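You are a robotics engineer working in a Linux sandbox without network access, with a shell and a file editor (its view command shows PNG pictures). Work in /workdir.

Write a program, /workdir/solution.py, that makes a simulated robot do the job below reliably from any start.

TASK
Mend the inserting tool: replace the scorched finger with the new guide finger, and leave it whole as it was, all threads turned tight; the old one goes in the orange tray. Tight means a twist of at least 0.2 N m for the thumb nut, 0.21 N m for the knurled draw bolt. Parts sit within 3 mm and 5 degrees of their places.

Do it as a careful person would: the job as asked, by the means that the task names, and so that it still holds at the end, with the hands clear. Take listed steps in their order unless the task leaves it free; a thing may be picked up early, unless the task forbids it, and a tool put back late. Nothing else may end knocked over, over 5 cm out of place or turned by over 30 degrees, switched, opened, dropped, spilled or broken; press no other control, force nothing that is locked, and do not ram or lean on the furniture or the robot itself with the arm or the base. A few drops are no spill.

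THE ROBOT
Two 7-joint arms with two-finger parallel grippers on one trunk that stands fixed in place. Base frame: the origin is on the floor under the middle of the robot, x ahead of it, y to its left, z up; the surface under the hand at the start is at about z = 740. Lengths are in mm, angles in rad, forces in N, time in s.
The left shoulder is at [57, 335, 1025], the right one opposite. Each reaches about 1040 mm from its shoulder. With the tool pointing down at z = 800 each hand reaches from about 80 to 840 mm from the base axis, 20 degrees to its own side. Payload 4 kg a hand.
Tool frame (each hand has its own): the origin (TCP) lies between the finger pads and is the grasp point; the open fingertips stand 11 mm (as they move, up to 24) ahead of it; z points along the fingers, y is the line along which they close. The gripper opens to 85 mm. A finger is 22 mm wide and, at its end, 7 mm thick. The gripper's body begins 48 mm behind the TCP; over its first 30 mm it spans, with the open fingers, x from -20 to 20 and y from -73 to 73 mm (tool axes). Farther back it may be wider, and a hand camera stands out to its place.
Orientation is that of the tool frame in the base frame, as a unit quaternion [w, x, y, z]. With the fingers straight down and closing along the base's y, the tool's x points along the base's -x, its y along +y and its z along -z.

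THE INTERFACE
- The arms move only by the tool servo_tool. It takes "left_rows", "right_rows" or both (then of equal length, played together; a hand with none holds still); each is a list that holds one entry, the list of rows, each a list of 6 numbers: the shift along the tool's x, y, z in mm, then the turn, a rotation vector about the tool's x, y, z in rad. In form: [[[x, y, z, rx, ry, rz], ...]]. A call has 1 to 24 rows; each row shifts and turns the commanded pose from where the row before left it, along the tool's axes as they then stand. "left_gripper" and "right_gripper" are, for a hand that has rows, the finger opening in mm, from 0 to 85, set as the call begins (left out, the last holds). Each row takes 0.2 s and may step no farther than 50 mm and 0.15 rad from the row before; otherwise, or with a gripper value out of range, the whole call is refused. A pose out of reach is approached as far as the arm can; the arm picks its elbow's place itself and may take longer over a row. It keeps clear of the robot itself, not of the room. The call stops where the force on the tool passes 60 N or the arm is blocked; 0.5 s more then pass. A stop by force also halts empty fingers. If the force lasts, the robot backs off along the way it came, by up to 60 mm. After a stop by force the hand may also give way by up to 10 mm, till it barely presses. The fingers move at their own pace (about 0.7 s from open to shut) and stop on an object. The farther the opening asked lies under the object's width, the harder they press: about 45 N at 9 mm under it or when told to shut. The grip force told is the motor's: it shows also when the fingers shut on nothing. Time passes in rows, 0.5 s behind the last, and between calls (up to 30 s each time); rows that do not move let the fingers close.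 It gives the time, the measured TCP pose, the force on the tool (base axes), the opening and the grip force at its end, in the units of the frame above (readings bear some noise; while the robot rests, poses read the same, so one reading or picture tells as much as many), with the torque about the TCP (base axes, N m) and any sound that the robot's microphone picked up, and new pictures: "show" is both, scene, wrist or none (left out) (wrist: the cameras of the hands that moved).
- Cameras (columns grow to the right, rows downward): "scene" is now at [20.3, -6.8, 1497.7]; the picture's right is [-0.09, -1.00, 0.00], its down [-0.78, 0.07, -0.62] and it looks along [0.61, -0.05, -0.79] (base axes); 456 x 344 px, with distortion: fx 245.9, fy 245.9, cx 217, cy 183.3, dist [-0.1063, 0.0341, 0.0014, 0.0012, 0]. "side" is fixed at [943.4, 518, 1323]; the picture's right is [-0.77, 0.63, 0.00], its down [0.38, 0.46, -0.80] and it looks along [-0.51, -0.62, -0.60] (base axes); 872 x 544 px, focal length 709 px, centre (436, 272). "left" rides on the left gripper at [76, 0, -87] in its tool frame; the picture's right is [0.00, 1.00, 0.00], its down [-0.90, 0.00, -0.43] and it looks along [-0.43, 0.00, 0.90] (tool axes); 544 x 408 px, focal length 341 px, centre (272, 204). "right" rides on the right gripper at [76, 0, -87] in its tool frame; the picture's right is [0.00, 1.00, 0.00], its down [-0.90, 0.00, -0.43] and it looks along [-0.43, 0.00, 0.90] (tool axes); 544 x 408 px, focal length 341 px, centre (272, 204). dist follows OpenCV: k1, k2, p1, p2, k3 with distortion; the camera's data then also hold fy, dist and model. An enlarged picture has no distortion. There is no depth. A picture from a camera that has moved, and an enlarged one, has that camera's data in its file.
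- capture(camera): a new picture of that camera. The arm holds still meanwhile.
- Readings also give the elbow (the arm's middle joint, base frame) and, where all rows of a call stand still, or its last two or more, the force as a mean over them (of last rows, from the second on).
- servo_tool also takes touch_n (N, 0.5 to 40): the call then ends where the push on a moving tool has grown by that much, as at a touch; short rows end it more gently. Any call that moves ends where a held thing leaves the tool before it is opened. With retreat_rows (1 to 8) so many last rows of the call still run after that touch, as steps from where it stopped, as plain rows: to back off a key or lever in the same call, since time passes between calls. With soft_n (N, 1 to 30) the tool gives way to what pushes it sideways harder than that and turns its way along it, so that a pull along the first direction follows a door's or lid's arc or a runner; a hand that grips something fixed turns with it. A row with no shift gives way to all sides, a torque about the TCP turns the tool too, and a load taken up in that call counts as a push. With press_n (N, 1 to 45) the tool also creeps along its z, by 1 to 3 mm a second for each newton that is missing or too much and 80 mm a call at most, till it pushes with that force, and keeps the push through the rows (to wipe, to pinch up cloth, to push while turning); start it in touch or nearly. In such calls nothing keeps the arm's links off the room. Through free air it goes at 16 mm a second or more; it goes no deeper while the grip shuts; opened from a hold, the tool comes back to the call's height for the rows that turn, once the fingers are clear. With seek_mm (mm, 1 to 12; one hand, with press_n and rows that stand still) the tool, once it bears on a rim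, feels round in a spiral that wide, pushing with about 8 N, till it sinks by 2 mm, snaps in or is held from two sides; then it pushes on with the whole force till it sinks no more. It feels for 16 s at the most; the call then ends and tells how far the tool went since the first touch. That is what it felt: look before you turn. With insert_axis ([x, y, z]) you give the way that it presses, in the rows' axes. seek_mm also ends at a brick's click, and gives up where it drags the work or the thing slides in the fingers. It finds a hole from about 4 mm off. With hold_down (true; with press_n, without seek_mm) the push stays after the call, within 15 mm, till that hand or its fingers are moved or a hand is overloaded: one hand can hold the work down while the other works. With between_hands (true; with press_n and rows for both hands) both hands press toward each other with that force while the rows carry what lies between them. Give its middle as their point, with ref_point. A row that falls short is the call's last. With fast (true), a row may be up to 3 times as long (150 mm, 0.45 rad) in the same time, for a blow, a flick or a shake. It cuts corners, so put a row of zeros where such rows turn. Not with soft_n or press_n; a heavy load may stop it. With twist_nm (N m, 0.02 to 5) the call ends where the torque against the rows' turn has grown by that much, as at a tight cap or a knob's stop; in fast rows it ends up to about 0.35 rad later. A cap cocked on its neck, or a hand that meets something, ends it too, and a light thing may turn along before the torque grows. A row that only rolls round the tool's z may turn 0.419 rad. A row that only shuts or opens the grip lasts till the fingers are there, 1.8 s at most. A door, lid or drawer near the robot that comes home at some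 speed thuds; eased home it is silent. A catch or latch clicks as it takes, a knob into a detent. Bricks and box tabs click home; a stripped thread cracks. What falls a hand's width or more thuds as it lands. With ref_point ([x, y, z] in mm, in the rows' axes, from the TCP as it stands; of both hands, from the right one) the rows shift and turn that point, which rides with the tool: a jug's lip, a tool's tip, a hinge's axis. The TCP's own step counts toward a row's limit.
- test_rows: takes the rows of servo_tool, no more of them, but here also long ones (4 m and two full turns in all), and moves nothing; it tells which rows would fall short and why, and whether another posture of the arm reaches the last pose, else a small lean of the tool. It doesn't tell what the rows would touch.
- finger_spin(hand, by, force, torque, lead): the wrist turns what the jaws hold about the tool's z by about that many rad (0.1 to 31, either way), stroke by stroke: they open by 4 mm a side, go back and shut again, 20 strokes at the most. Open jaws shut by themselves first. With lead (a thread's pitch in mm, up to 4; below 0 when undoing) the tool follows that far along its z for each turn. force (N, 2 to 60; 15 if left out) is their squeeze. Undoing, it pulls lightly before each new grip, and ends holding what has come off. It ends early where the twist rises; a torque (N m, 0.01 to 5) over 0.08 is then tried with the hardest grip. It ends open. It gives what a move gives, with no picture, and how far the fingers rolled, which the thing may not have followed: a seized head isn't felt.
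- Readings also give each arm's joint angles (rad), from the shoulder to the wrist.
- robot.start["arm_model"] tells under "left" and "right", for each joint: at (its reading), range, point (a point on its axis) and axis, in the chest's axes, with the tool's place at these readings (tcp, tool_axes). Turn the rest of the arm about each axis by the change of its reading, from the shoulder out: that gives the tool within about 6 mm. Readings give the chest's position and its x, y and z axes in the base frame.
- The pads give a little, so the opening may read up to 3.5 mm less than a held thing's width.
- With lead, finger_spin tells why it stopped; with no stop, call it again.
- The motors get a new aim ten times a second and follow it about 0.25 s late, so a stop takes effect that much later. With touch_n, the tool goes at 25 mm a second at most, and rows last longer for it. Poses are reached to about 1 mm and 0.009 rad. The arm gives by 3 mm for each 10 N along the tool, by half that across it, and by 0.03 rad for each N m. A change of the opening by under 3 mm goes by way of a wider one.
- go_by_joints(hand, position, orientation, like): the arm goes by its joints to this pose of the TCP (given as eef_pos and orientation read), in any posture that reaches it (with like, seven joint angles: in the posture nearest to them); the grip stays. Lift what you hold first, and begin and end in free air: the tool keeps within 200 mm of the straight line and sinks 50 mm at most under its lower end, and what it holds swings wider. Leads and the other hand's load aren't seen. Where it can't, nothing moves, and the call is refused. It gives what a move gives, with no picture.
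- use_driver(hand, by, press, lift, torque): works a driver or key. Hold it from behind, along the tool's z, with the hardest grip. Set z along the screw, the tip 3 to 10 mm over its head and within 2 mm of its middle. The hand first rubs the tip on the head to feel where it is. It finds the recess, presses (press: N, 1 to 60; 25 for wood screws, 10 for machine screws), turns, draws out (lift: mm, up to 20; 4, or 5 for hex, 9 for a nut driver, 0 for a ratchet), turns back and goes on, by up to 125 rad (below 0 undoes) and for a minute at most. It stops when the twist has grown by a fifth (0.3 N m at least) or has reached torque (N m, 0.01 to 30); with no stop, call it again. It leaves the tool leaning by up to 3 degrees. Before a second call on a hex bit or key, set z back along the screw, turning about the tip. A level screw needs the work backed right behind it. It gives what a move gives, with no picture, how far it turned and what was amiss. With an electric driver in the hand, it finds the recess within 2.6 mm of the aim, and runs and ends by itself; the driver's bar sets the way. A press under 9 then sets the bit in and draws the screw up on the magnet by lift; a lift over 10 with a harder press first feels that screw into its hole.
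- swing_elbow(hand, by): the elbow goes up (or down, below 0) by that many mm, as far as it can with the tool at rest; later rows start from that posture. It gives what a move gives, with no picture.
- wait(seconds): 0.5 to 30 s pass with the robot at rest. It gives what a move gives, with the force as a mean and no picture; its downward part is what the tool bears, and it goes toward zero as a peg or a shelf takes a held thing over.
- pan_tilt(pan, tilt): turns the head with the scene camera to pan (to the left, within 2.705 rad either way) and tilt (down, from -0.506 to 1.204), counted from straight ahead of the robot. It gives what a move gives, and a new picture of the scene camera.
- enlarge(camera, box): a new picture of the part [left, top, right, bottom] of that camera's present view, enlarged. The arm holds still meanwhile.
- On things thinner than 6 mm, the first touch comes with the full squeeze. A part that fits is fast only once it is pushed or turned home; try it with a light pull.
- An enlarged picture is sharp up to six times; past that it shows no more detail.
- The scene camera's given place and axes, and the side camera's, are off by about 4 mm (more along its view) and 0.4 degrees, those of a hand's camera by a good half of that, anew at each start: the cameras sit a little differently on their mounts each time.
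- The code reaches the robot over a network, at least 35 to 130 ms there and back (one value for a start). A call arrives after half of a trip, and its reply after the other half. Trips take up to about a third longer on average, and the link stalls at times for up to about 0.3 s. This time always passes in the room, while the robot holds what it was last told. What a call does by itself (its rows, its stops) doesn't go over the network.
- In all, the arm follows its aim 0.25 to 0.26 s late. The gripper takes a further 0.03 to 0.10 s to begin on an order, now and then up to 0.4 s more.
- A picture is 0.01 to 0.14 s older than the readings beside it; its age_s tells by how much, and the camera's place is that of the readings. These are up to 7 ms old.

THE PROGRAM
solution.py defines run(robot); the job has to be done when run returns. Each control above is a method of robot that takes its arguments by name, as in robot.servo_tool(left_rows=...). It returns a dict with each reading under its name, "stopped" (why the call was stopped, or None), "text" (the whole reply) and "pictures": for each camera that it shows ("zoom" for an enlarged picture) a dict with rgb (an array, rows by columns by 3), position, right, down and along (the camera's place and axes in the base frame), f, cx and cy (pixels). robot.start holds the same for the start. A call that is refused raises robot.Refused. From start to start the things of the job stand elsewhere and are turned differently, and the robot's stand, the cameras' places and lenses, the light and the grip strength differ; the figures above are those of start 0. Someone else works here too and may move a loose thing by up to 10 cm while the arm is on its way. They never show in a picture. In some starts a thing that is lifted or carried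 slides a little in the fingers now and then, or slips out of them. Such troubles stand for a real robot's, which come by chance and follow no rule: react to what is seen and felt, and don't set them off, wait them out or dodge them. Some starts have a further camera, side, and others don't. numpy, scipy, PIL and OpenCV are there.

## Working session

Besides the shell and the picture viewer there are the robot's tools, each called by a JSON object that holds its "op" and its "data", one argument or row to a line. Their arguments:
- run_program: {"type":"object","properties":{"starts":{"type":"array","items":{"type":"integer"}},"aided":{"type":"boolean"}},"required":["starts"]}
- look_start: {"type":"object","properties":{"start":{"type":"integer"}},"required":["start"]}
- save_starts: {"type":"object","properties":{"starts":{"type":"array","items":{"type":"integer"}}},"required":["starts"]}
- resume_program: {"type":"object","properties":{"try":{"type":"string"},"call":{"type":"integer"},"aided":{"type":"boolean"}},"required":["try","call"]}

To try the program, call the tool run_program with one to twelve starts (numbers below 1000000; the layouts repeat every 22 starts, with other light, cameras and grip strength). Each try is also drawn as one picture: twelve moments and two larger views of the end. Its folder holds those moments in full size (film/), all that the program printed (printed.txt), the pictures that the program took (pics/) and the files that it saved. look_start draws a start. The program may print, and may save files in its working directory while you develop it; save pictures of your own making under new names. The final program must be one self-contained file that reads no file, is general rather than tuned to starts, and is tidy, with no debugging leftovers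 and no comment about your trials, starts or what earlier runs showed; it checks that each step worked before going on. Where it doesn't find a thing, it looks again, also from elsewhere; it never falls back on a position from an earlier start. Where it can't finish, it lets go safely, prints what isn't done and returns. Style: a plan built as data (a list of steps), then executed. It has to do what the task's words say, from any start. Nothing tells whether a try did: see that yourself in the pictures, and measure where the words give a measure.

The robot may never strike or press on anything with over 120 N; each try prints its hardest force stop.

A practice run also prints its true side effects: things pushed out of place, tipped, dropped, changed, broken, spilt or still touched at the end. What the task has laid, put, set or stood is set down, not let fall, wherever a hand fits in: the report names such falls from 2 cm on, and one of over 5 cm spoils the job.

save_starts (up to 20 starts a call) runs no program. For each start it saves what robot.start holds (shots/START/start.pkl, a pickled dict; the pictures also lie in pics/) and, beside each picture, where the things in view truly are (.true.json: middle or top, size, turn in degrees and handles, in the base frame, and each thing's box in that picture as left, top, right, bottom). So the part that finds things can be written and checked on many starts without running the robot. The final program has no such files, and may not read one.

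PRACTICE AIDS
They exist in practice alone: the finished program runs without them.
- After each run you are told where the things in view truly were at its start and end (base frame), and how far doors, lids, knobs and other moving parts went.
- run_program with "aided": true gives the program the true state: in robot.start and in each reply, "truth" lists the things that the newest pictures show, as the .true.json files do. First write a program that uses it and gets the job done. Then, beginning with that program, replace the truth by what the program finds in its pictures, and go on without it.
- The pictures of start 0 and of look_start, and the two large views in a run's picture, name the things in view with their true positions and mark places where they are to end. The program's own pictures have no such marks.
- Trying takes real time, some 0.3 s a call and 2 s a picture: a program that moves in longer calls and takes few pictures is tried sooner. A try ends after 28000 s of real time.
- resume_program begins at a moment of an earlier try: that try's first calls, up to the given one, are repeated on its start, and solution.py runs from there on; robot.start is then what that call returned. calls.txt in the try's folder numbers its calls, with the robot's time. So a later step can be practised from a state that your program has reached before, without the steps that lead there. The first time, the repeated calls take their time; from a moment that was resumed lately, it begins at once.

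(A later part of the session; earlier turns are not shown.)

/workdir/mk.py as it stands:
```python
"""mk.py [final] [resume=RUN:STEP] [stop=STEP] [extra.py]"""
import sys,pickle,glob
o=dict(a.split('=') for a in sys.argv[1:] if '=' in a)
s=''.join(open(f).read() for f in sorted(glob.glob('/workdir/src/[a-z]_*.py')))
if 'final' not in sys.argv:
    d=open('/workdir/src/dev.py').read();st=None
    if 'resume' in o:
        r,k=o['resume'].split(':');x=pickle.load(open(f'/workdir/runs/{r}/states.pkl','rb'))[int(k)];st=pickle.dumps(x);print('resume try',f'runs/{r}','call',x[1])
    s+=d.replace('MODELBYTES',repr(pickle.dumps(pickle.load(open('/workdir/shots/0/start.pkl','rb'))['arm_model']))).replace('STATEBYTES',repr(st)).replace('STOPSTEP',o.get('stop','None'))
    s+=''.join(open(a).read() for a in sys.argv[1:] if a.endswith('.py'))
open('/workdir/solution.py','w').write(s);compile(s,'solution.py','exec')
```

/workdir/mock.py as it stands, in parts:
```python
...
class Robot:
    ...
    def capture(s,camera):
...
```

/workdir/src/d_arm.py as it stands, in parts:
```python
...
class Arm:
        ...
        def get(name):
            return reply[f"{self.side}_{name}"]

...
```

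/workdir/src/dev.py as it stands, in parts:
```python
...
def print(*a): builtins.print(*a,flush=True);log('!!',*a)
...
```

```bash
cd /workdir; python3 mk.py final; wc solution.py; python3 -m pyflakes solution.py 2>&1 | head; awk 'length>120' solution.py | wc -l; grep -n "truth\|open(\|pickle" solution.py
```

```text
 1646  9626 78292 solution.py
python3.13: No module named pyflakes
1
```

{"op": "run_program", "data": {
  "starts": [92,93,94,95,96,97,98,99,100,101,102,103]
}}

```text
start 92: the program ran to its end; ended at 1221 s after 568 calls; force stops 0; side effects: none; picture: runs/037_start92/film.png
truly, at the start (base frame, mm): guide finger middle [725.0, 81.0, 797.0], turned 45.0 degrees; guide finger middle [605.0, -124.0, 783.0], turned -135.0 degrees; guide finger middle [691.0, 72.0, 797.0], turned 165.0 degrees; clamp ring middle [711.0, 67.0, 784.0], turned -135.0 degrees; bronze stripper middle [711.0, 67.0, 814.0], turned -135.0 degrees; guide cap middle [711.0, 67.0, 839.0], turned -135.0 degrees; thumb nut middle [755.0, 111.0, 798.0], turned -135.0 degrees; thumb nut middle [667.0, 23.0, 799.0], turned -135.0 degrees; knurled draw bolt middle [711.0, 67.0, 818.0], turned -135.0 degrees; scorched finger middle [705.0, 86.0, 797.0], turned 105.0 degrees; orange tray top [435.0, -110.0, 744.0], turned -135.0 degrees; orange tray middle [435.0, -110.0, 755.0], turned -135.0 degrees
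truly, at the end (base frame, mm): guide finger middle [697.0, 53.0, 797.0], turned -135.0 degrees; guide finger middle [716.0, 48.0, 797.0], turned -75.0 degrees; guide finger middle [725.0, 82.0, 797.0], turned 45.0 degrees; guide finger middle [705.0, 87.0, 797.0], turned 105.0 degrees; guide finger middle [691.0, 72.0, 797.0], turned 165.0 degrees; clamp ring middle [710.0, 68.0, 784.0], turned -135.0 degrees; bronze stripper middle [711.0, 67.0, 814.0], turned -137.0 degrees; guide cap middle [711.0, 68.0, 839.0], turned -135.0 degrees; thumb nut middle [755.0, 111.0, 798.0], turned 155.0 degrees; thumb nut middle [667.0, 23.0, 798.0], turned 17.0 degrees; knurled draw bolt middle [711.0, 67.0, 818.0], turned -13.0 degrees; scorched finger middle [432.0, -110.0, 747.0], turned -22.0 degrees; orange tray top [435.0, -110.0, 744.0], turned -135.0 degrees
The tool is mended.

start 93: the program ran to its end; ended at 1176 s after 536 calls; force stops 0; side effects: none; picture: runs/037_start93/film.png
truly, at the start (base frame, mm): guide finger middle [696.0, 53.0, 797.0], turned -135.0 degrees; guide finger middle [716.0, 48.0, 797.0], turned -75.0 degrees; guide finger middle [605.0, -124.0, 783.0], turned -135.0 degrees; guide finger middle [691.0, 72.0, 797.0], turned 165.0 degrees; clamp ring middle [711.0, 67.0, 784.0], turned -135.0 degrees; bronze stripper middle [711.0, 67.0, 814.0], turned -135.0 degrees; guide cap middle [711.0, 67.0, 839.0], turned -135.0 degrees; thumb nut middle [755.0, 111.0, 798.0], turned -135.0 degrees; thumb nut middle [667.0, 23.0, 799.0], turned -135.0 degrees; knurled draw bolt middle [711.0, 67.0, 818.0], turned -135.0 degrees; scorched finger middle [705.0, 86.0, 797.0], turned 105.0 degrees; orange tray top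 [435.0, -110.0, 744.0], turned -135.0 degrees; orange tray middle [435.0, -110.0, 755.0], turned -135.0 degrees
truly, at the end (base frame, mm): guide finger middle [696.0, 53.0, 797.0], turned -135.0 degrees; guide finger middle [716.0, 48.0, 797.0], turned -75.0 degrees; guide finger middle [706.0, 87.0, 797.0], turned 105.0 degrees; guide finger middle [691.0, 72.0, 797.0], turned 165.0 degrees; clamp ring middle [710.0, 67.0, 784.0], turned -135.0 degrees; bronze stripper middle [711.0, 67.0, 814.0], turned -133.0 degrees; guide cap middle [711.0, 68.0, 839.0], turned -135.0 degrees; thumb nut middle [755.0, 111.0, 798.0], turned 128.0 degrees; thumb nut middle [667.0, 23.0, 798.0], turned 0.0 degrees; knurled draw bolt middle [711.0, 67.0, 818.0], turned -2.0 degrees; scorched finger middle [433.0, -113.0, 747.0], turned 135.0 degrees; orange tray top [435.0, -110.0, 744.0], turned -135.0 degrees
the fingers did not find the second nut; trying again
The tool is mended.

start 94: the program ran to its end; ended at 1103 s after 551 calls; force stops 0; side effects: none; picture: runs/037_start94/film.png
truly, at the start (base frame, mm): guide finger middle [505.0, 80.0, 797.0], turned -90.0 degrees; guide finger middle [522.0, 90.0, 797.0], turned -30.0 degrees; guide finger middle [522.0, 110.0, 797.0], turned 30.0 degrees; guide finger middle [505.0, 120.0, 797.0], turned 90.0 degrees; guide finger middle [565.0, -110.0, 783.0], turned -90.0 degrees; guide finger middle [488.0, 90.0, 797.0], turned -150.0 degrees; clamp ring middle [505.0, 100.0, 784.0], turned -90.0 degrees; bronze stripper middle [505.0, 100.0, 814.0], turned -90.0 degrees; guide cap middle [505.0, 100.0, 839.0], turned -90.0 degrees; thumb nut middle [505.0, 162.0, 798.0], turned -90.0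 degrees; thumb nut middle [505.0, 38.0, 799.0], turned -90.0 degrees; knurled draw bolt middle [505.0, 100.0, 818.0], turned -90.0 degrees; scorched finger middle [488.0, 110.0, 797.0], turned 150.0 degrees; orange tray top [476.0, -119.0, 744.0], turned -175.0 degrees; orange tray middle [476.0, -119.0, 755.0], turned -175.0 degrees; inserting tool leaflet middle [741.0, -18.0, 873.0], turned -74.0 degrees
truly, at the end (base frame, mm): guide finger middle [505.0, 80.0, 797.0], turned -90.0 degrees; guide finger middle [522.0, 90.0, 797.0], turned -30.0 degrees; guide finger middle [487.0, 110.0, 797.0], turned 150.0 degrees; guide finger middle [487.0, 90.0, 797.0], turned -150.0 degrees; clamp ring middle [504.0, 100.0, 784.0], turned -90.0 degrees; bronze stripper middle [505.0, 100.0, 814.0], turned -11.0 degrees; guide cap middle [505.0, 101.0, 839.0], turned -90.0 degrees; thumb nut middle [505.0, 162.0, 798.0], turned 110.0 degrees; thumb nut middle [505.0, 38.0, 798.0], turned 47.0 degrees; knurled draw bolt middle [505.0, 100.0, 818.0], turned 32.0 degrees; scorched finger middle [475.0, -122.0, 747.0], turned 158.0 degrees; orange tray top [476.0, -119.0, 744.0], turned -175.0 degrees; through screw middle [465.0, 657.0, 784.0], turned -90.0 degrees; through screw middle [465.0, 683.0, 784.0], turned -90.0 degrees; cross screwdriver middle [370.0, 790.0, 755.0], turned 86.0 degrees
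the stripper slipped out of the hand; trying again
the stripper slipped out of the hand; trying again
The tool is mended.

start 95: the program ran to its end; ended at 1141 s after 524 calls; force stops 0; side effects: none; picture: runs/037_start95/film.png
truly, at the start (base frame, mm): guide finger middle [655.0, 30.0, 797.0], turned -90.0 degrees; guide finger middle [672.0, 40.0, 797.0], turned -30.0 degrees; guide finger middle [715.0, -160.0, 783.0], turned -90.0 degrees; guide finger middle [638.0, 40.0, 797.0], turned -150.0 degrees; clamp ring middle [655.0, 50.0, 784.0], turned -90.0 degrees; bronze stripper middle [655.0, 50.0, 814.0], turned -90.0 degrees; guide cap middle [655.0, 50.0, 839.0], turned -90.0 degrees; thumb nut middle [655.0, 112.0, 798.0], turned -90.0 degrees; thumb nut middle [655.0, -12.0, 799.0], turned -90.0 degrees; knurled draw bolt middle [655.0, 50.0, 818.0], turned -90.0 degrees; scorched finger middle [638.0, 60.0, 797.0], turned 150.0 degrees; orange tray top [582.0, -88.0, 744.0], turned -21.0 degrees; orange tray middle [582.0, -88.0, 755.0], turned -21.0 degrees
truly, at the end (base frame, mm): guide finger middle [655.0, 30.0, 797.0], turned -90.0 degrees; guide finger middle [672.0, 40.0, 797.0], turned -30.0 degrees; guide finger middle [637.0, 60.0, 797.0], turned 150.0 degrees; guide finger middle [637.0, 40.0, 797.0], turned -150.0 degrees; clamp ring middle [655.0, 50.0, 784.0], turned -90.0 degrees; bronze stripper middle [655.0, 50.0, 814.0], turned -91.0 degrees; guide cap middle [655.0, 50.0, 839.0], turned -90.0 degrees; thumb nut middle [655.0, 112.0, 798.0], turned 153.0 degrees; thumb nut middle [655.0, -12.0, 798.0], turned 62.0 degrees; knurled draw bolt middle [655.0, 50.0, 818.0], turned 2.0 degrees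; scorched finger middle [582.0, -93.0, 747.0], turned 180.0 degrees; orange tray top [582.0, -88.0, 744.0], turned -21.0 degrees
The tool is mended.

start 96: the program ran to its end; ended at 1130 s after 519 calls; force stops 0; side effects: none; picture: runs/037_start96/film.png
truly, at the start (base frame, mm): guide finger middle [605.0, -20.0, 797.0], turned -90.0 degrees; guide finger middle [622.0, -10.0, 797.0], turned -30.0 degrees; guide finger middle [622.0, 10.0, 797.0], turned 30.0 degrees; guide finger middle [605.0, 20.0, 797.0], turned 90.0 degrees; guide finger middle [665.0, -210.0, 783.0], turned -90.0 degrees; guide finger middle [588.0, -10.0, 797.0], turned -150.0 degrees; clamp ring middle [605.0, 0.0, 784.0], turned -90.0 degrees; bronze stripper middle [605.0, 0.0, 814.0], turned -90.0 degrees; guide cap middle [605.0, 0.0, 839.0], turned -90.0 degrees; thumb nut middle [605.0, 62.0, 798.0], turned -90.0 degrees; thumb nut middle [605.0, -62.0, 799.0], turned -90.0 degrees; knurled draw bolt middle [605.0, 0.0, 818.0], turned -90.0 degrees; scorched finger middle [588.0, 10.0, 797.0], turned 150.0 degrees; orange tray top [578.0, -187.0, 744.0], turned 83.0 degrees; orange tray middle [578.0, -187.0, 755.0], turned 83.0 degrees; inserting tool leaflet middle [846.0, -93.0, 873.0], turned -104.0 degrees
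truly, at the end (base frame, mm): guide finger middle [605.0, -20.0, 797.0], turned -90.0 degrees; guide finger middle [622.0, -10.0, 797.0], turned -30.0 degrees; guide finger middle [587.0, 10.0, 797.0], turned 150.0 degrees; guide finger middle [587.0, -10.0, 797.0], turned -150.0 degrees; clamp ring middle [605.0, 0.0, 784.0], turned -90.0 degrees; bronze stripper middle [605.0, 0.0, 814.0], turned -90.0 degrees; guide cap middle [605.0, 1.0, 839.0], turned -90.0 degrees; thumb nut middle [605.0, 62.0, 798.0], turned 125.0 degrees; thumb nut middle [605.0, -62.0, 798.0], turned 153.0 degrees; knurled draw bolt middle [605.0, 0.0, 818.0], turned 2.0 degrees; scorched finger middle [577.0, -194.0, 747.0], turned 158.0 degrees; orange tray top [578.0, -187.0, 744.0], turned 83.0 degrees; cross screwdriver middle [470.0, 690.0, 755.0], turned 86.0 degrees
The tool is mended.

start 97: the program ran to its end; ended at 1132 s after 523 calls; force stops 0; side effects: none; picture: runs/037_start97/film.png
truly, at the start (base frame, mm): guide finger middle [696.0, 53.0, 797.0], turned -135.0 degrees; guide finger middle [716.0, 48.0, 797.0], turned -75.0 degrees; guide finger middle [730.0, 62.0, 797.0], turned -15.0 degrees; guide finger middle [725.0, 81.0, 797.0], turned 45.0 degrees; guide finger middle [605.0, -124.0, 783.0], turned -135.0 degrees; guide finger middle [691.0, 72.0, 797.0], turned 165.0 degrees; clamp ring middle [711.0, 67.0, 784.0], turned -135.0 degrees; bronze stripper middle [711.0, 67.0, 814.0], turned -135.0 degrees; guide cap middle [711.0, 67.0, 839.0], turned -135.0 degrees; thumb nut middle [755.0, 111.0, 798.0], turned -135.0 degrees; thumb nut middle [667.0, 23.0, 799.0], turned -135.0 degrees; knurled draw bolt middle [711.0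, 67.0, 818.0], turned -135.0 degrees; scorched finger middle [705.0, 86.0, 797.0], turned 105.0 degrees; orange tray top [435.0, -110.0, 744.0], turned -135.0 degrees; orange tray middle [435.0, -110.0, 755.0], turned -135.0 degrees; inserting tool leaflet middle [848.0, -142.0, 873.0], turned -145.0 degrees
truly, at the end (base frame, mm): guide finger middle [697.0, 53.0, 797.0], turned -135.0 degrees; guide finger middle [716.0, 48.0, 797.0], turned -75.0 degrees; guide finger middle [730.0, 62.0, 797.0], turned -15.0 degrees; guide finger middle [725.0, 82.0, 797.0], turned 45.0 degrees; guide finger middle [705.0, 87.0, 797.0], turned 105.0 degrees; guide finger middle [691.0, 72.0, 797.0], turned 165.0 degrees; clamp ring middle [710.0, 68.0, 784.0], turned -135.0 degrees; bronze stripper middle [711.0, 67.0, 814.0], turned -136.0 degrees; guide cap middle [711.0, 68.0, 839.0], turned -135.0 degrees; thumb nut middle [755.0, 111.0, 798.0], turned 130.0 degrees; thumb nut middle [667.0, 23.0, 798.0], turned 8.0 degrees; knurled draw bolt middle [711.0, 67.0, 818.0], turned -47.0 degrees; scorched finger middle [433.0, -111.0, 747.0], turned -20.0 degrees; orange tray top [435.0, -110.0, 744.0], turned -135.0 degrees
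The tool is mended.

start 98: the program ran to its end; ended at 1131 s after 513 calls; force stops 0; side effects: none; picture: runs/037_start98/film.png
truly, at the start (base frame, mm): guide finger middle [696.0, 53.0, 797.0], turned -135.0 degrees; guide finger middle [716.0, 48.0, 797.0], turned -75.0 degrees; guide finger middle [725.0, 81.0, 797.0], turned 45.0 degrees; guide finger middle [605.0, -124.0, 783.0], turned -135.0 degrees; guide finger middle [691.0, 72.0, 797.0], turned 165.0 degrees; clamp ring middle [711.0, 67.0, 784.0], turned -135.0 degrees; bronze stripper middle [711.0, 67.0, 814.0], turned -135.0 degrees; guide cap middle [711.0, 67.0, 839.0], turned -135.0 degrees; thumb nut middle [755.0, 111.0, 798.0], turned -135.0 degrees; thumb nut middle [667.0, 23.0, 799.0], turned -135.0 degrees; knurled draw bolt middle [711.0, 67.0, 818.0], turned -135.0 degrees; scorched finger middle [705.0, 86.0, 797.0], turned 105.0 degrees; orange tray top [435.0, -110.0, 744.0], turned -135.0 degrees; orange tray middle [435.0, -110.0, 755.0], turned -135.0 degrees
truly, at the end (base frame, mm): guide finger middle [696.0, 53.0, 797.0], turned -135.0 degrees; guide finger middle [716.0, 48.0, 797.0], turned -75.0 degrees; guide finger middle [725.0, 82.0, 797.0], turned 45.0 degrees; guide finger middle [705.0, 87.0, 797.0], turned 105.0 degrees; guide finger middle [691.0, 72.0, 797.0], turned 165.0 degrees; clamp ring middle [710.0, 67.0, 784.0], turned -135.0 degrees; bronze stripper middle [711.0, 67.0, 814.0], turned -135.0 degrees; guide cap middle [711.0, 67.0, 839.0], turned -135.0 degrees; thumb nut middle [755.0, 111.0, 798.0], turned 127.0 degrees; thumb nut middle [667.0, 23.0, 798.0], turned 11.0 degrees; knurled draw bolt middle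 [711.0, 67.0, 818.0], turned -6.0 degrees; scorched finger middle [433.0, -113.0, 747.0], turned -22.0 degrees; orange tray top [435.0, -110.0, 744.0], turned -135.0 degrees
The tool is mended.

start 99: the program ran to its end; ended at 1157 s after 544 calls; force stops 0; side effects: none; picture: runs/037_start99/film.png
truly, at the start (base frame, mm): guide finger middle [696.0, 53.0, 797.0], turned -135.0 degrees; guide finger middle [716.0, 48.0, 797.0], turned -75.0 degrees; guide finger middle [725.0, 81.0, 797.0], turned 45.0 degrees; guide finger middle [605.0, -124.0, 783.0], turned -135.0 degrees; guide finger middle [691.0, 72.0, 797.0], turned 165.0 degrees; clamp ring middle [711.0, 67.0, 784.0], turned -135.0 degrees; bronze stripper middle [711.0, 67.0, 814.0], turned -135.0 degrees; guide cap middle [711.0, 67.0, 839.0], turned -135.0 degrees; thumb nut middle [755.0, 111.0, 798.0], turned -135.0 degrees; thumb nut middle [667.0, 23.0, 799.0], turned -135.0 degrees; knurled draw bolt middle [711.0, 67.0, 818.0], turned -135.0 degrees; scorched finger middle [705.0, 86.0, 797.0], turned 105.0 degrees; orange tray top [435.0, -110.0, 744.0], turned -135.0 degrees; orange tray middle [435.0, -110.0, 755.0], turned -135.0 degrees; inserting tool leaflet middle [883.0, -169.0, 873.0], turned -129.0 degrees
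truly, at the end (base frame, mm): guide finger middle [696.0, 53.0, 797.0], turned -135.0 degrees; guide finger middle [716.0, 48.0, 797.0], turned -75.0 degrees; guide finger middle [706.0, 87.0, 797.0], turned 105.0 degrees; guide finger middle [691.0, 72.0, 797.0], turned 165.0 degrees; clamp ring middle [710.0, 67.0, 784.0], turned -135.0 degrees; bronze stripper middle [711.0, 67.0, 814.0], turned -135.0 degrees; guide cap middle [711.0, 68.0, 839.0], turned -135.0 degrees; thumb nut middle [755.0, 111.0, 798.0], turned 127.0 degrees; thumb nut middle [667.0, 23.0, 798.0], turned 8.0 degrees; knurled draw bolt middle [711.0, 67.0, 818.0], turned -33.0 degrees; scorched finger middle [434.0, -113.0, 747.0], turned -23.0 degrees; orange tray top [435.0, -110.0, 744.0], turned -135.0 degrees
The tool is mended.

start 100: the program ran to its end; ended at 1192 s after 534 calls; force stops 0; side effects: none; picture: runs/037_start100/film.png
truly, at the start (base frame, mm): guide finger middle [696.0, 53.0, 797.0], turned -135.0 degrees; guide finger middle [716.0, 48.0, 797.0], turned -75.0 degrees; guide finger middle [605.0, -124.0, 783.0], turned -135.0 degrees; guide finger middle [691.0, 72.0, 797.0], turned 165.0 degrees; clamp ring middle [711.0, 67.0, 784.0], turned -135.0 degrees; bronze stripper middle [711.0, 67.0, 814.0], turned -135.0 degrees; guide cap middle [711.0, 67.0, 839.0], turned -135.0 degrees; thumb nut middle [755.0, 111.0, 798.0], turned -135.0 degrees; thumb nut middle [667.0, 23.0, 799.0], turned -135.0 degrees; knurled draw bolt middle [711.0, 67.0, 818.0], turned -135.0 degrees; scorched finger middle [705.0, 86.0, 797.0], turned 105.0 degrees; orange tray top [435.0, -110.0, 744.0], turned -135.0 degrees; orange tray middle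 [435.0, -110.0, 755.0], turned -135.0 degrees
truly, at the end (base frame, mm): guide finger middle [696.0, 53.0, 797.0], turned -135.0 degrees; guide finger middle [716.0, 47.0, 797.0], turned -75.0 degrees; guide finger middle [705.0, 87.0, 797.0], turned 105.0 degrees; guide finger middle [691.0, 73.0, 797.0], turned 165.0 degrees; clamp ring middle [710.0, 67.0, 784.0], turned -135.0 degrees; bronze stripper middle [711.0, 67.0, 814.0], turned -136.0 degrees; guide cap middle [711.0, 67.0, 839.0], turned -135.0 degrees; thumb nut middle [755.0, 111.0, 798.0], turned 151.0 degrees; thumb nut middle [667.0, 23.0, 798.0], turned 3.0 degrees; knurled draw bolt middle [711.0, 67.0, 818.0], turned -14.0 degrees; scorched finger middle [433.0, -109.0, 748.0], turned 70.0 degrees; orange tray top [435.0, -110.0, 744.0], turned -135.0 degrees
The tool is mended.

start 101: the program ran to its end; ended at 1131 s after 585 calls; force stops 0; side effects: none; picture: runs/037_start101/film.png
truly, at the start (base frame, mm): guide finger middle [505.0, 620.0, 797.0], turned 90.0 degrees; guide finger middle [565.0, 390.0, 783.0], turned -90.0 degrees; guide finger middle [487.0, 590.0, 797.0], turned -150.0 degrees; clamp ring middle [505.0, 600.0, 784.0], turned -90.0 degrees; bronze stripper middle [505.0, 600.0, 814.0], turned -90.0 degrees; guide cap middle [505.0, 600.0, 839.0], turned -90.0 degrees; thumb nut middle [505.0, 662.0, 798.0], turned -90.0 degrees; thumb nut middle [505.0, 538.0, 799.0], turned -90.0 degrees; knurled draw bolt middle [505.0, 600.0, 818.0], turned -90.0 degrees; scorched finger middle [487.0, 610.0, 797.0], turned 150.0 degrees; orange tray top [463.0, 387.0, 744.0], turned -52.0 degrees; orange tray middle [463.0, 387.0, 755.0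], turned -52.0 degrees; inserting tool leaflet middle [757.0, 518.0, 873.0], turned -91.0 degrees
truly, at the end (base frame, mm): guide finger middle [505.0, 580.0, 797.0], turned -90.0 degrees; guide finger middle [522.0, 591.0, 797.0], turned -30.0 degrees; guide finger middle [505.0, 621.0, 797.0], turned 90.0 degrees; guide finger middle [487.0, 610.0, 797.0], turned 150.0 degrees; guide finger middle [487.0, 590.0, 797.0], turned -150.0 degrees; clamp ring middle [504.0, 601.0, 784.0], turned -90.0 degrees; bronze stripper middle [505.0, 601.0, 814.0], turned -89.0 degrees; guide cap middle [504.0, 601.0, 839.0], turned -90.0 degrees; thumb nut middle [505.0, 662.0, 798.0], turned 166.0 degrees; thumb nut middle [505.0, 538.0, 798.0], turned 34.0 degrees; knurled draw bolt middle [505.0, 600.0, 818.0], turned 9.0 degrees; scorched finger middle [461.0, 391.0, 748.0], turned -68.0 degrees; orange tray top [463.0, 387.0, 744.0], turned -52.0 degrees; orange tray middle [463.0, 387.0, 755.0], turned -52.0 degrees
the clamp ring does not go in; gripping it anew
The tool is mended.

start 102: the program ran to its end; ended at 1144 s after 513 calls; force stops 0; side effects: none; picture: runs/037_start102/film.png
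truly, at the start (base frame, mm): guide finger middle [730.0, 62.0, 797.0], turned -15.0 degrees; guide finger middle [725.0, 81.0, 797.0], turned 45.0 degrees; guide finger middle [605.0, -124.0, 783.0], turned -135.0 degrees; guide finger middle [691.0, 72.0, 797.0], turned 165.0 degrees; clamp ring middle [711.0, 67.0, 784.0], turned -135.0 degrees; bronze stripper middle [711.0, 67.0, 814.0], turned -135.0 degrees; guide cap middle [711.0, 67.0, 839.0], turned -135.0 degrees; thumb nut middle [754.0, 111.0, 798.0], turned -135.0 degrees; thumb nut middle [667.0, 23.0, 799.0], turned -135.0 degrees; knurled draw bolt middle [711.0, 67.0, 818.0], turned -135.0 degrees; scorched finger middle [705.0, 86.0, 797.0], turned 105.0 degrees; orange tray top [435.0, -110.0, 744.0], turned -135.0 degrees; orange tray middle [435.0, -110.0, 755.0], turned -135.0 degrees; inserting tool leaflet middle [819.0, -129.0, 873.0], turned -139.0 degrees
truly, at the end (base frame, mm): guide finger middle [696.0, 53.0, 797.0], turned -135.0 degrees; guide finger middle [716.0, 48.0, 797.0], turned -75.0 degrees; guide finger middle [730.0, 62.0, 797.0], turned -15.0 degrees; guide finger middle [725.0, 82.0, 797.0], turned 45.0 degrees; guide finger middle [705.0, 87.0, 797.0], turned 105.0 degrees; guide finger middle [691.0, 73.0, 797.0], turned 165.0 degrees; clamp ring middle [710.0, 67.0, 784.0], turned -135.0 degrees; bronze stripper middle [711.0, 67.0, 814.0], turned -130.0 degrees; guide cap middle [711.0, 68.0, 839.0], turned -135.0 degrees; thumb nut middle [754.0, 111.0, 798.0], turned 96.0 degrees; thumb nut middle [667.0, 23.0, 798.0], turned 22.0 degrees; knurled draw bolt middle [711.0, 67.0, 818.0], turned -39.0 degrees; scorched finger middle [433.0, -115.0, 747.0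], turned -22.0 degrees; orange tray top [435.0, -110.0, 744.0], turned -135.0 degrees
the fingers did not find the clamp ring; trying again
The tool is mended.

start 103: the program ran to its end; ended at 1126 s after 552 calls; force stops 0; side effects: none; picture: runs/037_start103/film.png
truly, at the start (base frame, mm): guide finger middle [455.0, 130.0, 797.0], turned -90.0 degrees; guide finger middle [472.0, 140.0, 797.0], turned -30.0 degrees; guide finger middle [472.0, 160.0, 797.0], turned 30.0 degrees; guide finger middle [455.0, 170.0, 797.0], turned 90.0 degrees; guide finger middle [515.0, -60.0, 783.0], turned -90.0 degrees; guide finger middle [438.0, 140.0, 797.0], turned -150.0 degrees; clamp ring middle [455.0, 150.0, 784.0], turned -90.0 degrees; bronze stripper middle [455.0, 150.0, 814.0], turned -90.0 degrees; guide cap middle [455.0, 150.0, 839.0], turned -90.0 degrees; thumb nut middle [455.0, 212.0, 798.0], turned -90.0 degrees; thumb nut middle [455.0, 88.0, 799.0], turned -90.0 degrees; knurled draw bolt middle [455.0, 150.0, 818.0], turned -90.0 degrees; scorched finger middle [438.0, 160.0, 797.0], turned 150.0 degrees; orange tray top [385.0, -170.0, 744.0], turned -90.0 degrees; orange tray middle [385.0, -170.0, 755.0], turned -90.0 degrees; inserting tool leaflet middle [663.0, 137.0, 873.0], turned -94.0 degrees
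truly, at the end (base frame, mm): guide finger middle [455.0, 171.0, 797.0], turned 90.0 degrees; guide finger middle [437.0, 160.0, 797.0], turned 150.0 degrees; guide finger middle [438.0, 140.0, 797.0], turned -151.0 degrees; clamp ring middle [455.0, 151.0, 784.0], turned -91.0 degrees; bronze stripper middle [455.0, 150.0, 814.0], turned -91.0 degrees; guide cap middle [455.0, 151.0, 839.0], turned -97.0 degrees; thumb nut middle [455.0, 212.0, 798.0], turned 138.0 degrees; thumb nut middle [455.0, 88.0, 798.0], turned -81.0 degrees; knurled draw bolt middle [417.0, 158.0, 847.0], turned 51.0 degrees; scorched finger middle [379.0, -176.0, 747.0], turned 135.0 degrees; orange tray top [385.0, -170.0, 744.0], turned -90.0 degrees; cross screwdriver middle [320.0, 840.0, 755.0], turned 86.0 degrees
the fingers did not find the draw bolt
the draw bolt does not run down its thread; setting it on anew
the fingers did not find the draw bolt; trying again
the fingers did not find the draw bolt; trying again
Stopped: the draw bolt is nowhere to be seen.
Not done: screw on the draw bolt; inspect; withdraw.
```

View /workdir/runs/037_start103/film.png

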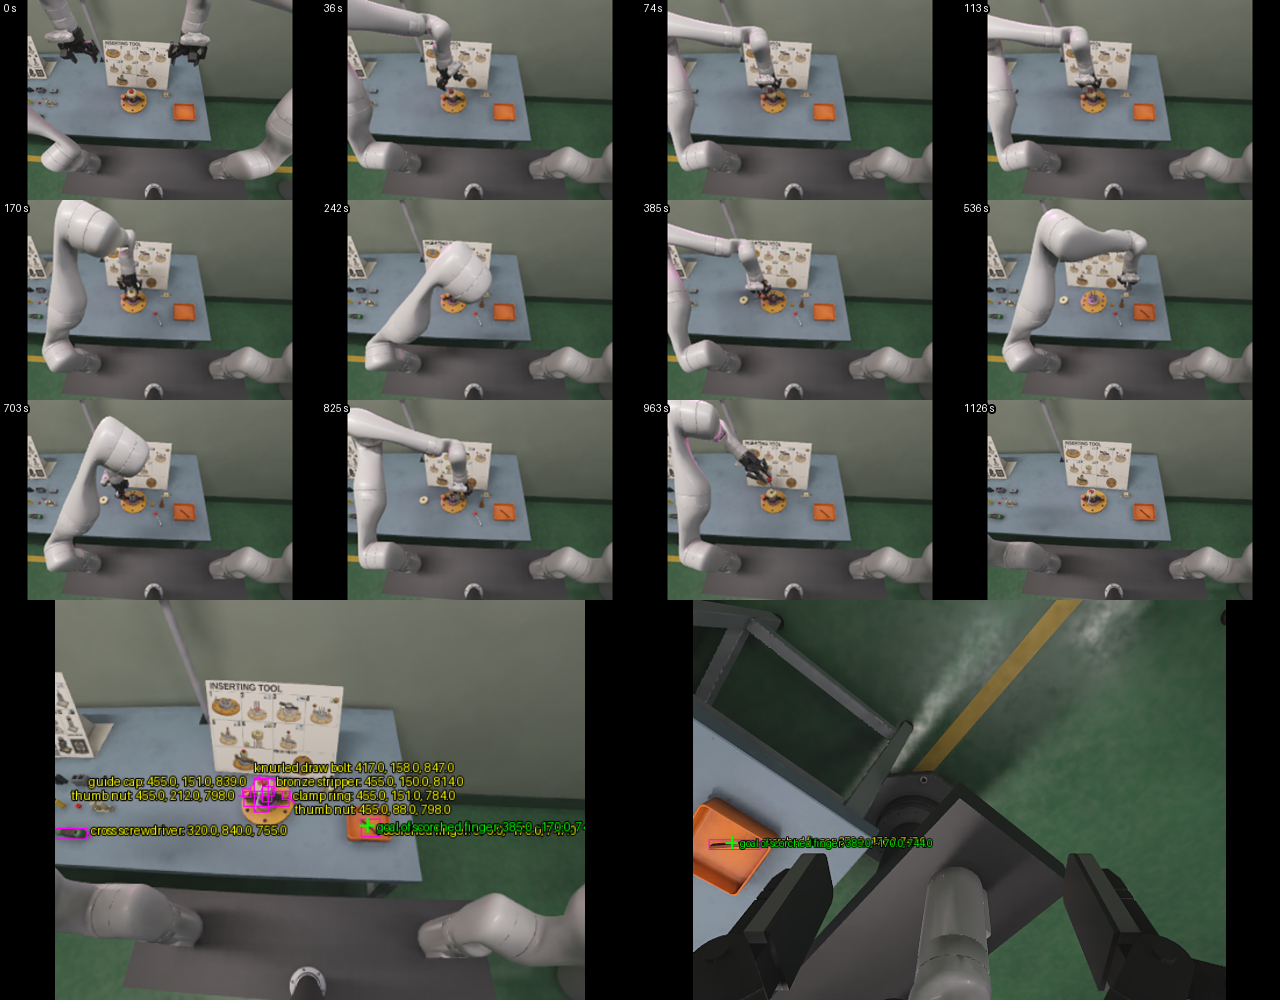

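```bash
cd /workdir/runs/037_start103; ls; ls pics | tail -30; cat printed.txt; wc calls.txt; sed -n 470,552p calls.txt | cut -c1-200
```

```text
calls.txt
film
film.png
pics
printed.txt
solution.py
570_left.json
570_left.png
572_left.json
572_left.png
574_left.json
574_left.png
579_left.json
579_left.png
581_left.json
581_left.png
583_left.json
583_left.png
585_left.json
585_left.png
587_left.json
587_left.png
589_left.json
589_left.png
591_left.json
591_left.png
595_left.json
595_left.png
598_left.json
598_left.png
600_left.json
600_left.png
602_left.json
602_left.png
604_left.json
604_left.png
the fingers did not find the draw bolt
the draw bolt does not run down its thread; setting it on anew
the fingers did not find the draw bolt; trying again
the fingers did not find the draw bolt; trying again
Stopped: the draw bolt is nowhere to be seen.
Not done: screw on the draw bolt; inspect; withdraw.
  552  2208 12483 calls.txt
470 969.2 s servo_tool
471 970.0 s servo_tool
472 970.7 s servo_tool
473 974.7 s servo_tool
474 976.6 s servo_tool
475 977.5 s servo_tool
476 978.7 s servo_tool
477 981.1 s servo_tool
478 983.3 s servo_tool
479 985.0 s servo_tool
480 989.3 s servo_tool
481 990.3 s servo_tool
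482 994.7 s servo_tool
483 996.2 s servo_tool
484 1001.4 s servo_tool
485 1002.6 s servo_tool
486 1003.5 s servo_tool
487 1008.0 s servo_tool
488 1009.6 s servo_tool
489 1013.8 s servo_tool
490 1015.2 s servo_tool
491 1019.7 s servo_tool
492 1021.3 s servo_tool
493 1023.0 s servo_tool
494 1024.0 s servo_tool
495 1025.7 s servo_tool
496 1026.8 s servo_tool
497 1028.4 s servo_tool
498 1029.6 s servo_tool
499 1032.1 s servo_tool
500 1034.1 s servo_tool
501 1035.2 s servo_tool
502 1036.6 s servo_tool
503 1037.8 s servo_tool
504 1039.5 s servo_tool
505 1041.7 s servo_tool
506 1042.5 s servo_tool
507 1043.6 s servo_tool
508 1049.2 s servo_tool
509 1050.8 s servo_tool
510 1050.8 s capture
511 1052.7 s servo_tool
512 1052.9 s capture
513 1053.8 s servo_tool
514 1059.0 s servo_tool
515 1059.1 s capture
516 1064.0 s servo_tool
517 1064.0 s capture
518 1067.1 s servo_tool
519 1067.2 s capture
520 1068.1 s servo_tool
521 1073.5 s servo_tool
522 1074.3 s servo_tool
523 1074.4 s capture
524 1076.8 s servo_tool
525 1076.9 s capture
526 1082.3 s servo_tool
527 1082.4 s capture
528 1084.2 s servo_tool
529 1084.3 s capture
530 1086.7 s servo_tool
531 1086.8 s capture
532 1090.1 s servo_tool
533 1090.2 s capture
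534 1092.9 s servo_tool
535 1093.0 s capture
536 1094.4 s servo_tool
537 1099.8 s servo_tool
538 1101.4 s servo_tool
539 1101.5 s capture
540 1102.8 s servo_tool
541 1107.9 s servo_tool
542 1108.0 s capture
543 1109.6 s servo_tool
544 1109.6 s capture
545 1114.7 s servo_tool
546 1114.8 s capture
547 1117.9 s servo_tool
548 1118.0 s capture
549 1119.0 s servo_tool
550 1120.1 s servo_tool
551 1125.5 s servo_tool
552 1126.5 s servo_tool
```

```bash
cd /workdir; cat pc.py; ls runs/037_start103/pics/*.png | tail -22; ls runs/037_start103/film; python3 - <<'E'
import cv2,glob,numpy as np
fs=sorted(glob.glob('/workdir/runs/037_start103/pics/*.png'))[-18:-9]
ims=[cv2.imread(f) for f in fs]
for f,i in zip(fs,ims):cv2.putText(i,f.split('/')[-1],(5,20),0,.7,(0,255,255),2)
cv2.imwrite('v/a.png',np.vstack([np.hstack(ims[i:i+3]) for i in (0,3,6)]))
E
```

```text
import re,glob
def pic(run,call):
    L=re.findall(r'#(\d+) (?:capture|enlarge) (\w+)',open(f'/workdir/runs/{run}/log.txt').read())
    cam=dict(L)[str(call)];k=[int(n) for n,c in L if c==cam].index(call)
    return sorted(f for f in glob.glob(f'/workdir/runs/{run}/pics/*_{cam}.png') if '/000_' not in f)[k]
if __name__=='__main__':
    import sys;from mont import mont
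    fs=[pic(a.split(':')[0],int(n)) for a in sys.argv[2:] for n in a.split(':')[1].split(',')]
    mont(fs,'/workdir/v/a.png',int(sys.argv[1]),1)
runs/037_start103/pics/321_left.png
runs/037_start103/pics/390_left.png
runs/037_start103/pics/479_left.png
runs/037_start103/pics/494_left.png
runs/037_start103/pics/511_left.png
runs/037_start103/pics/565_left.png
runs/037_start103/pics/567_left.png
runs/037_start103/pics/570_left.png
runs/037_start103/pics/572_left.png
runs/037_start103/pics/574_left.png
runs/037_start103/pics/579_left.png
runs/037_start103/pics/581_left.png
runs/037_start103/pics/583_left.png
runs/037_start103/pics/585_left.png
runs/037_start103/pics/587_left.png
runs/037_start103/pics/589_left.png
runs/037_start103/pics/591_left.png
runs/037_start103/pics/595_left.png
runs/037_start103/pics/598_left.png
runs/037_start103/pics/600_left.png
runs/037_start103/pics/602_left.png
runs/037_start103/pics/604_left.png
00_0s.png
01_36s.png
02_74s.png
03_113s.png
04_170s.png
05_242s.png
06_385s.png
07_536s.png
08_703s.png
09_825s.png
10_963s.png
11_1126s.png
```

View /workdir/v/a.png

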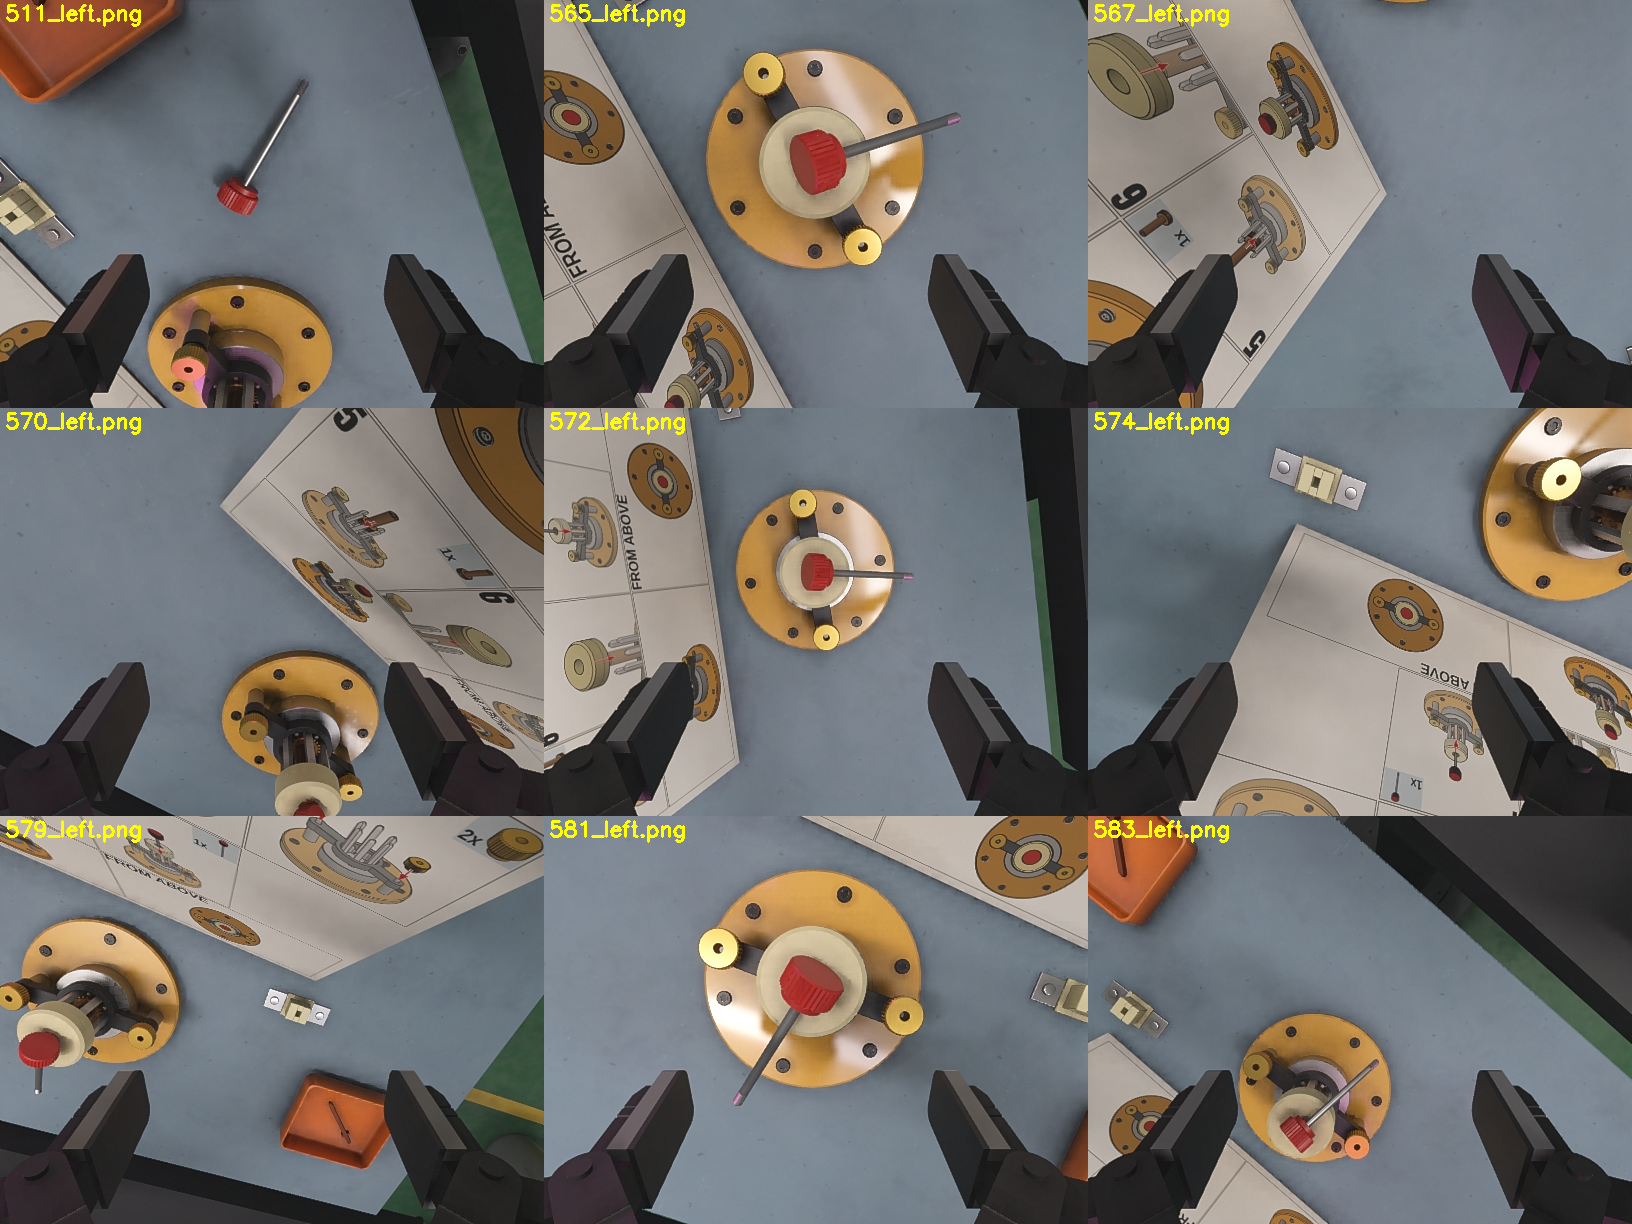

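```bash
cd /workdir; sed -n 452,472p runs/037_start103/calls.txt; cp solution.py sol_037.py; cat > solution.py <<'E'
import numpy as np
def run(robot):
    s=robot.start
    for k in ('time_s','left_eef_pos','left_orientation','left_force','left_wrist_torque','left_opening','stopped'):print(k,s.get(k))
    r=robot.capture(camera='left')
    r2=robot.capture(camera='scene')
    for t in r['truth']+r2['truth']:
        if 'bolt' in t['name']:print(t)
E
```

```text
452 937.3 s servo_tool
453 938.7 s servo_tool
454 942.1 s servo_tool
455 943.5 s servo_tool
456 944.7 s servo_tool
457 948.8 s servo_tool
458 948.9 s capture
459 951.0 s servo_tool
460 953.0 s servo_tool
461 954.1 s servo_tool
462 955.5 s servo_tool
463 956.7 s servo_tool
464 962.1 s servo_tool
465 963.5 s servo_tool
466 964.8 s servo_tool
467 966.4 s servo_tool
468 967.2 s servo_tool
469 967.9 s servo_tool
470 969.2 s servo_tool
471 970.0 s servo_tool
472 970.7 s servo_tool
```

View /workdir/runs/037_start103/film/10_963s.png

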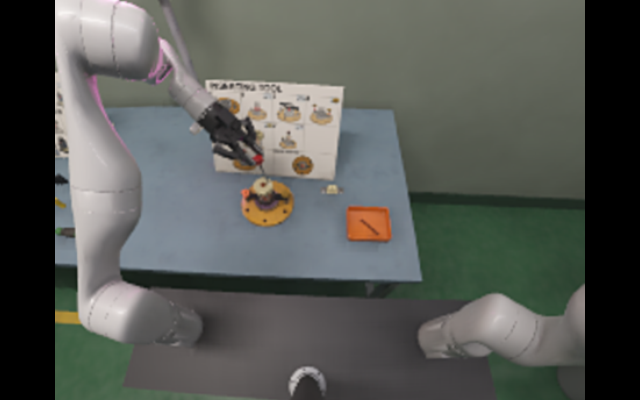

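{"op": "resume_program", "data": {
  "try": "runs/037_start103",
  "call": 464,
  "aided": true
}}

```text
start 103: the program ran to its end; ended at 962 s after 2 calls; force stops 0; side effects: it bolt is still touched; picture: runs/038_start103/film.png
truly, at the start (base frame, mm): guide finger middle [455.0, 130.0, 797.0], turned -90.0 degrees; guide finger middle [472.0, 140.0, 797.0], turned -30.0 degrees; guide finger middle [472.0, 160.0, 797.0], turned 30.0 degrees; guide finger middle [455.0, 170.0, 797.0], turned 90.0 degrees; guide finger middle [515.0, -60.0, 783.0], turned -90.0 degrees; guide finger middle [438.0, 140.0, 797.0], turned -150.0 degrees; clamp ring middle [455.0, 150.0, 784.0], turned -90.0 degrees; bronze stripper middle [455.0, 150.0, 814.0], turned -90.0 degrees; guide cap middle [455.0, 150.0, 839.0], turned -90.0 degrees; thumb nut middle [455.0, 212.0, 798.0], turned -90.0 degrees; thumb nut middle [455.0, 88.0, 799.0], turned -90.0 degrees; knurled draw bolt middle [455.0, 150.0, 818.0], turned -90.0 degrees; scorched finger middle [438.0, 160.0, 797.0], turned 150.0 degrees; orange tray top [385.0, -170.0, 744.0], turned -90.0 degrees; orange tray middle [385.0, -170.0, 755.0], turned -90.0 degrees; inserting tool leaflet middle [663.0, 137.0, 873.0], turned -94.0 degrees
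truly, at the end (base frame, mm): guide finger middle [455.0, 171.0, 797.0], turned 90.0 degrees; guide finger middle [437.0, 161.0, 797.0], turned 150.0 degrees; guide finger middle [437.0, 140.0, 797.0], turned -150.0 degrees; clamp ring middle [455.0, 151.0, 784.0], turned -91.0 degrees; bronze stripper middle [455.0, 150.0, 814.0], turned -90.0 degrees; guide cap middle [455.0, 150.0, 839.0], turned -90.0 degrees; thumb nut middle [455.0, 212.0, 798.0], turned 138.0 degrees; thumb nut middle [455.0, 88.0, 798.0], turned -81.0 degrees; knurled draw bolt middle [448.0, 120.0, 900.0], turned 23.0 degrees; scorched finger middle [379.0, -176.0, 747.0], turned 135.0 degrees; orange tray top [385.0, -170.0, 744.0], turned -90.0 degrees; inserting tool leaflet middle [663.0, 137.0, 873.0], turned -94.0 degrees; orange tray middle [385.0, -170.0, 755.0], turned -90.0 degrees
time_s 962.1
left_eef_pos [453.3, 145.3, 952.9]
left_orientation [0.279, 0.854, 0.284, -0.335]
left_force [-0.4, -0.1, -1.3]
left_wrist_torque [0.02, -0.01, 0.05]
left_opening 27.6
stopped None
{'name': 'knurled draw bolt', 'centre': [448.0, 120.0, 900.0], 'size': [28.0, 28.0, 97.0], 'yaw': 23.0, 'tilt': 18, 'foot_top_z': [849.0, 952.0]}
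{'name': 'knurled draw bolt', 'centre': [448.0, 120.0, 900.0], 'size': [28.0, 28.0, 97.0], 'yaw': 23.0, 'tilt': 18, 'foot_top_z': [849.0, 952.0]}
```

{"op": "resume_program", "data": {
  "try": "runs/037_start103",
  "call": 463,
  "aided": true
}}

```text
start 103: the program ran to its end; ended at 957 s after 2 calls; force stops 0; side effects: it bolt is still touched; picture: runs/039_start103/film.png
truly, at the start (base frame, mm): guide finger middle [455.0, 130.0, 797.0], turned -90.0 degrees; guide finger middle [472.0, 140.0, 797.0], turned -30.0 degrees; guide finger middle [472.0, 160.0, 797.0], turned 30.0 degrees; guide finger middle [455.0, 170.0, 797.0], turned 90.0 degrees; guide finger middle [515.0, -60.0, 783.0], turned -90.0 degrees; guide finger middle [438.0, 140.0, 797.0], turned -150.0 degrees; clamp ring middle [455.0, 150.0, 784.0], turned -90.0 degrees; bronze stripper middle [455.0, 150.0, 814.0], turned -90.0 degrees; guide cap middle [455.0, 150.0, 839.0], turned -90.0 degrees; thumb nut middle [455.0, 212.0, 798.0], turned -90.0 degrees; thumb nut middle [455.0, 88.0, 799.0], turned -90.0 degrees; knurled draw bolt middle [455.0, 150.0, 818.0], turned -90.0 degrees; scorched finger middle [438.0, 160.0, 797.0], turned 150.0 degrees; orange tray top [385.0, -170.0, 744.0], turned -90.0 degrees; orange tray middle [385.0, -170.0, 755.0], turned -90.0 degrees; inserting tool leaflet middle [663.0, 137.0, 873.0], turned -94.0 degrees
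truly, at the end (base frame, mm): guide finger middle [455.0, 171.0, 797.0], turned 90.0 degrees; guide finger middle [437.0, 161.0, 797.0], turned 150.0 degrees; guide finger middle [437.0, 140.0, 797.0], turned -150.0 degrees; clamp ring middle [455.0, 151.0, 784.0], turned -91.0 degrees; bronze stripper middle [455.0, 150.0, 814.0], turned -90.0 degrees; guide cap middle [455.0, 150.0, 839.0], turned -90.0 degrees; thumb nut middle [455.0, 212.0, 798.0], turned 138.0 degrees; thumb nut middle [455.0, 88.0, 798.0], turned -81.0 degrees; knurled draw bolt middle [332.0, -12.0, 779.0], turned 176.0 degrees; scorched finger middle [379.0, -176.0, 747.0], turned 135.0 degrees; orange tray top [385.0, -170.0, 744.0], turned -90.0 degrees; orange tray middle [385.0, -170.0, 755.0], turned -90.0 degrees; inserting tool leaflet middle [663.0, 137.0, 873.0], turned -94.0 degrees
time_s 956.7
left_eef_pos [377.2, 13.0, 798.4]
left_orientation [-0.228, -0.249, 0.939, -0.06]
left_force [0.0, 0.0, -0.9]
left_wrist_torque [0.03, 0.0, 0.03]
left_opening 27.2
stopped None
{'name': 'knurled draw bolt', 'centre': [332.0, -12.0, 779.0], 'size': [28.0, 28.0, 97.0], 'yaw': 176.0, 'tilt': 82, 'foot_top_z': [758.0, 800.0]}
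{'name': 'knurled draw bolt', 'centre': [332.0, -12.0, 779.0], 'size': [28.0, 28.0, 97.0], 'yaw': 176.0, 'tilt': 82, 'foot_top_z': [757.0, 800.0]}
```

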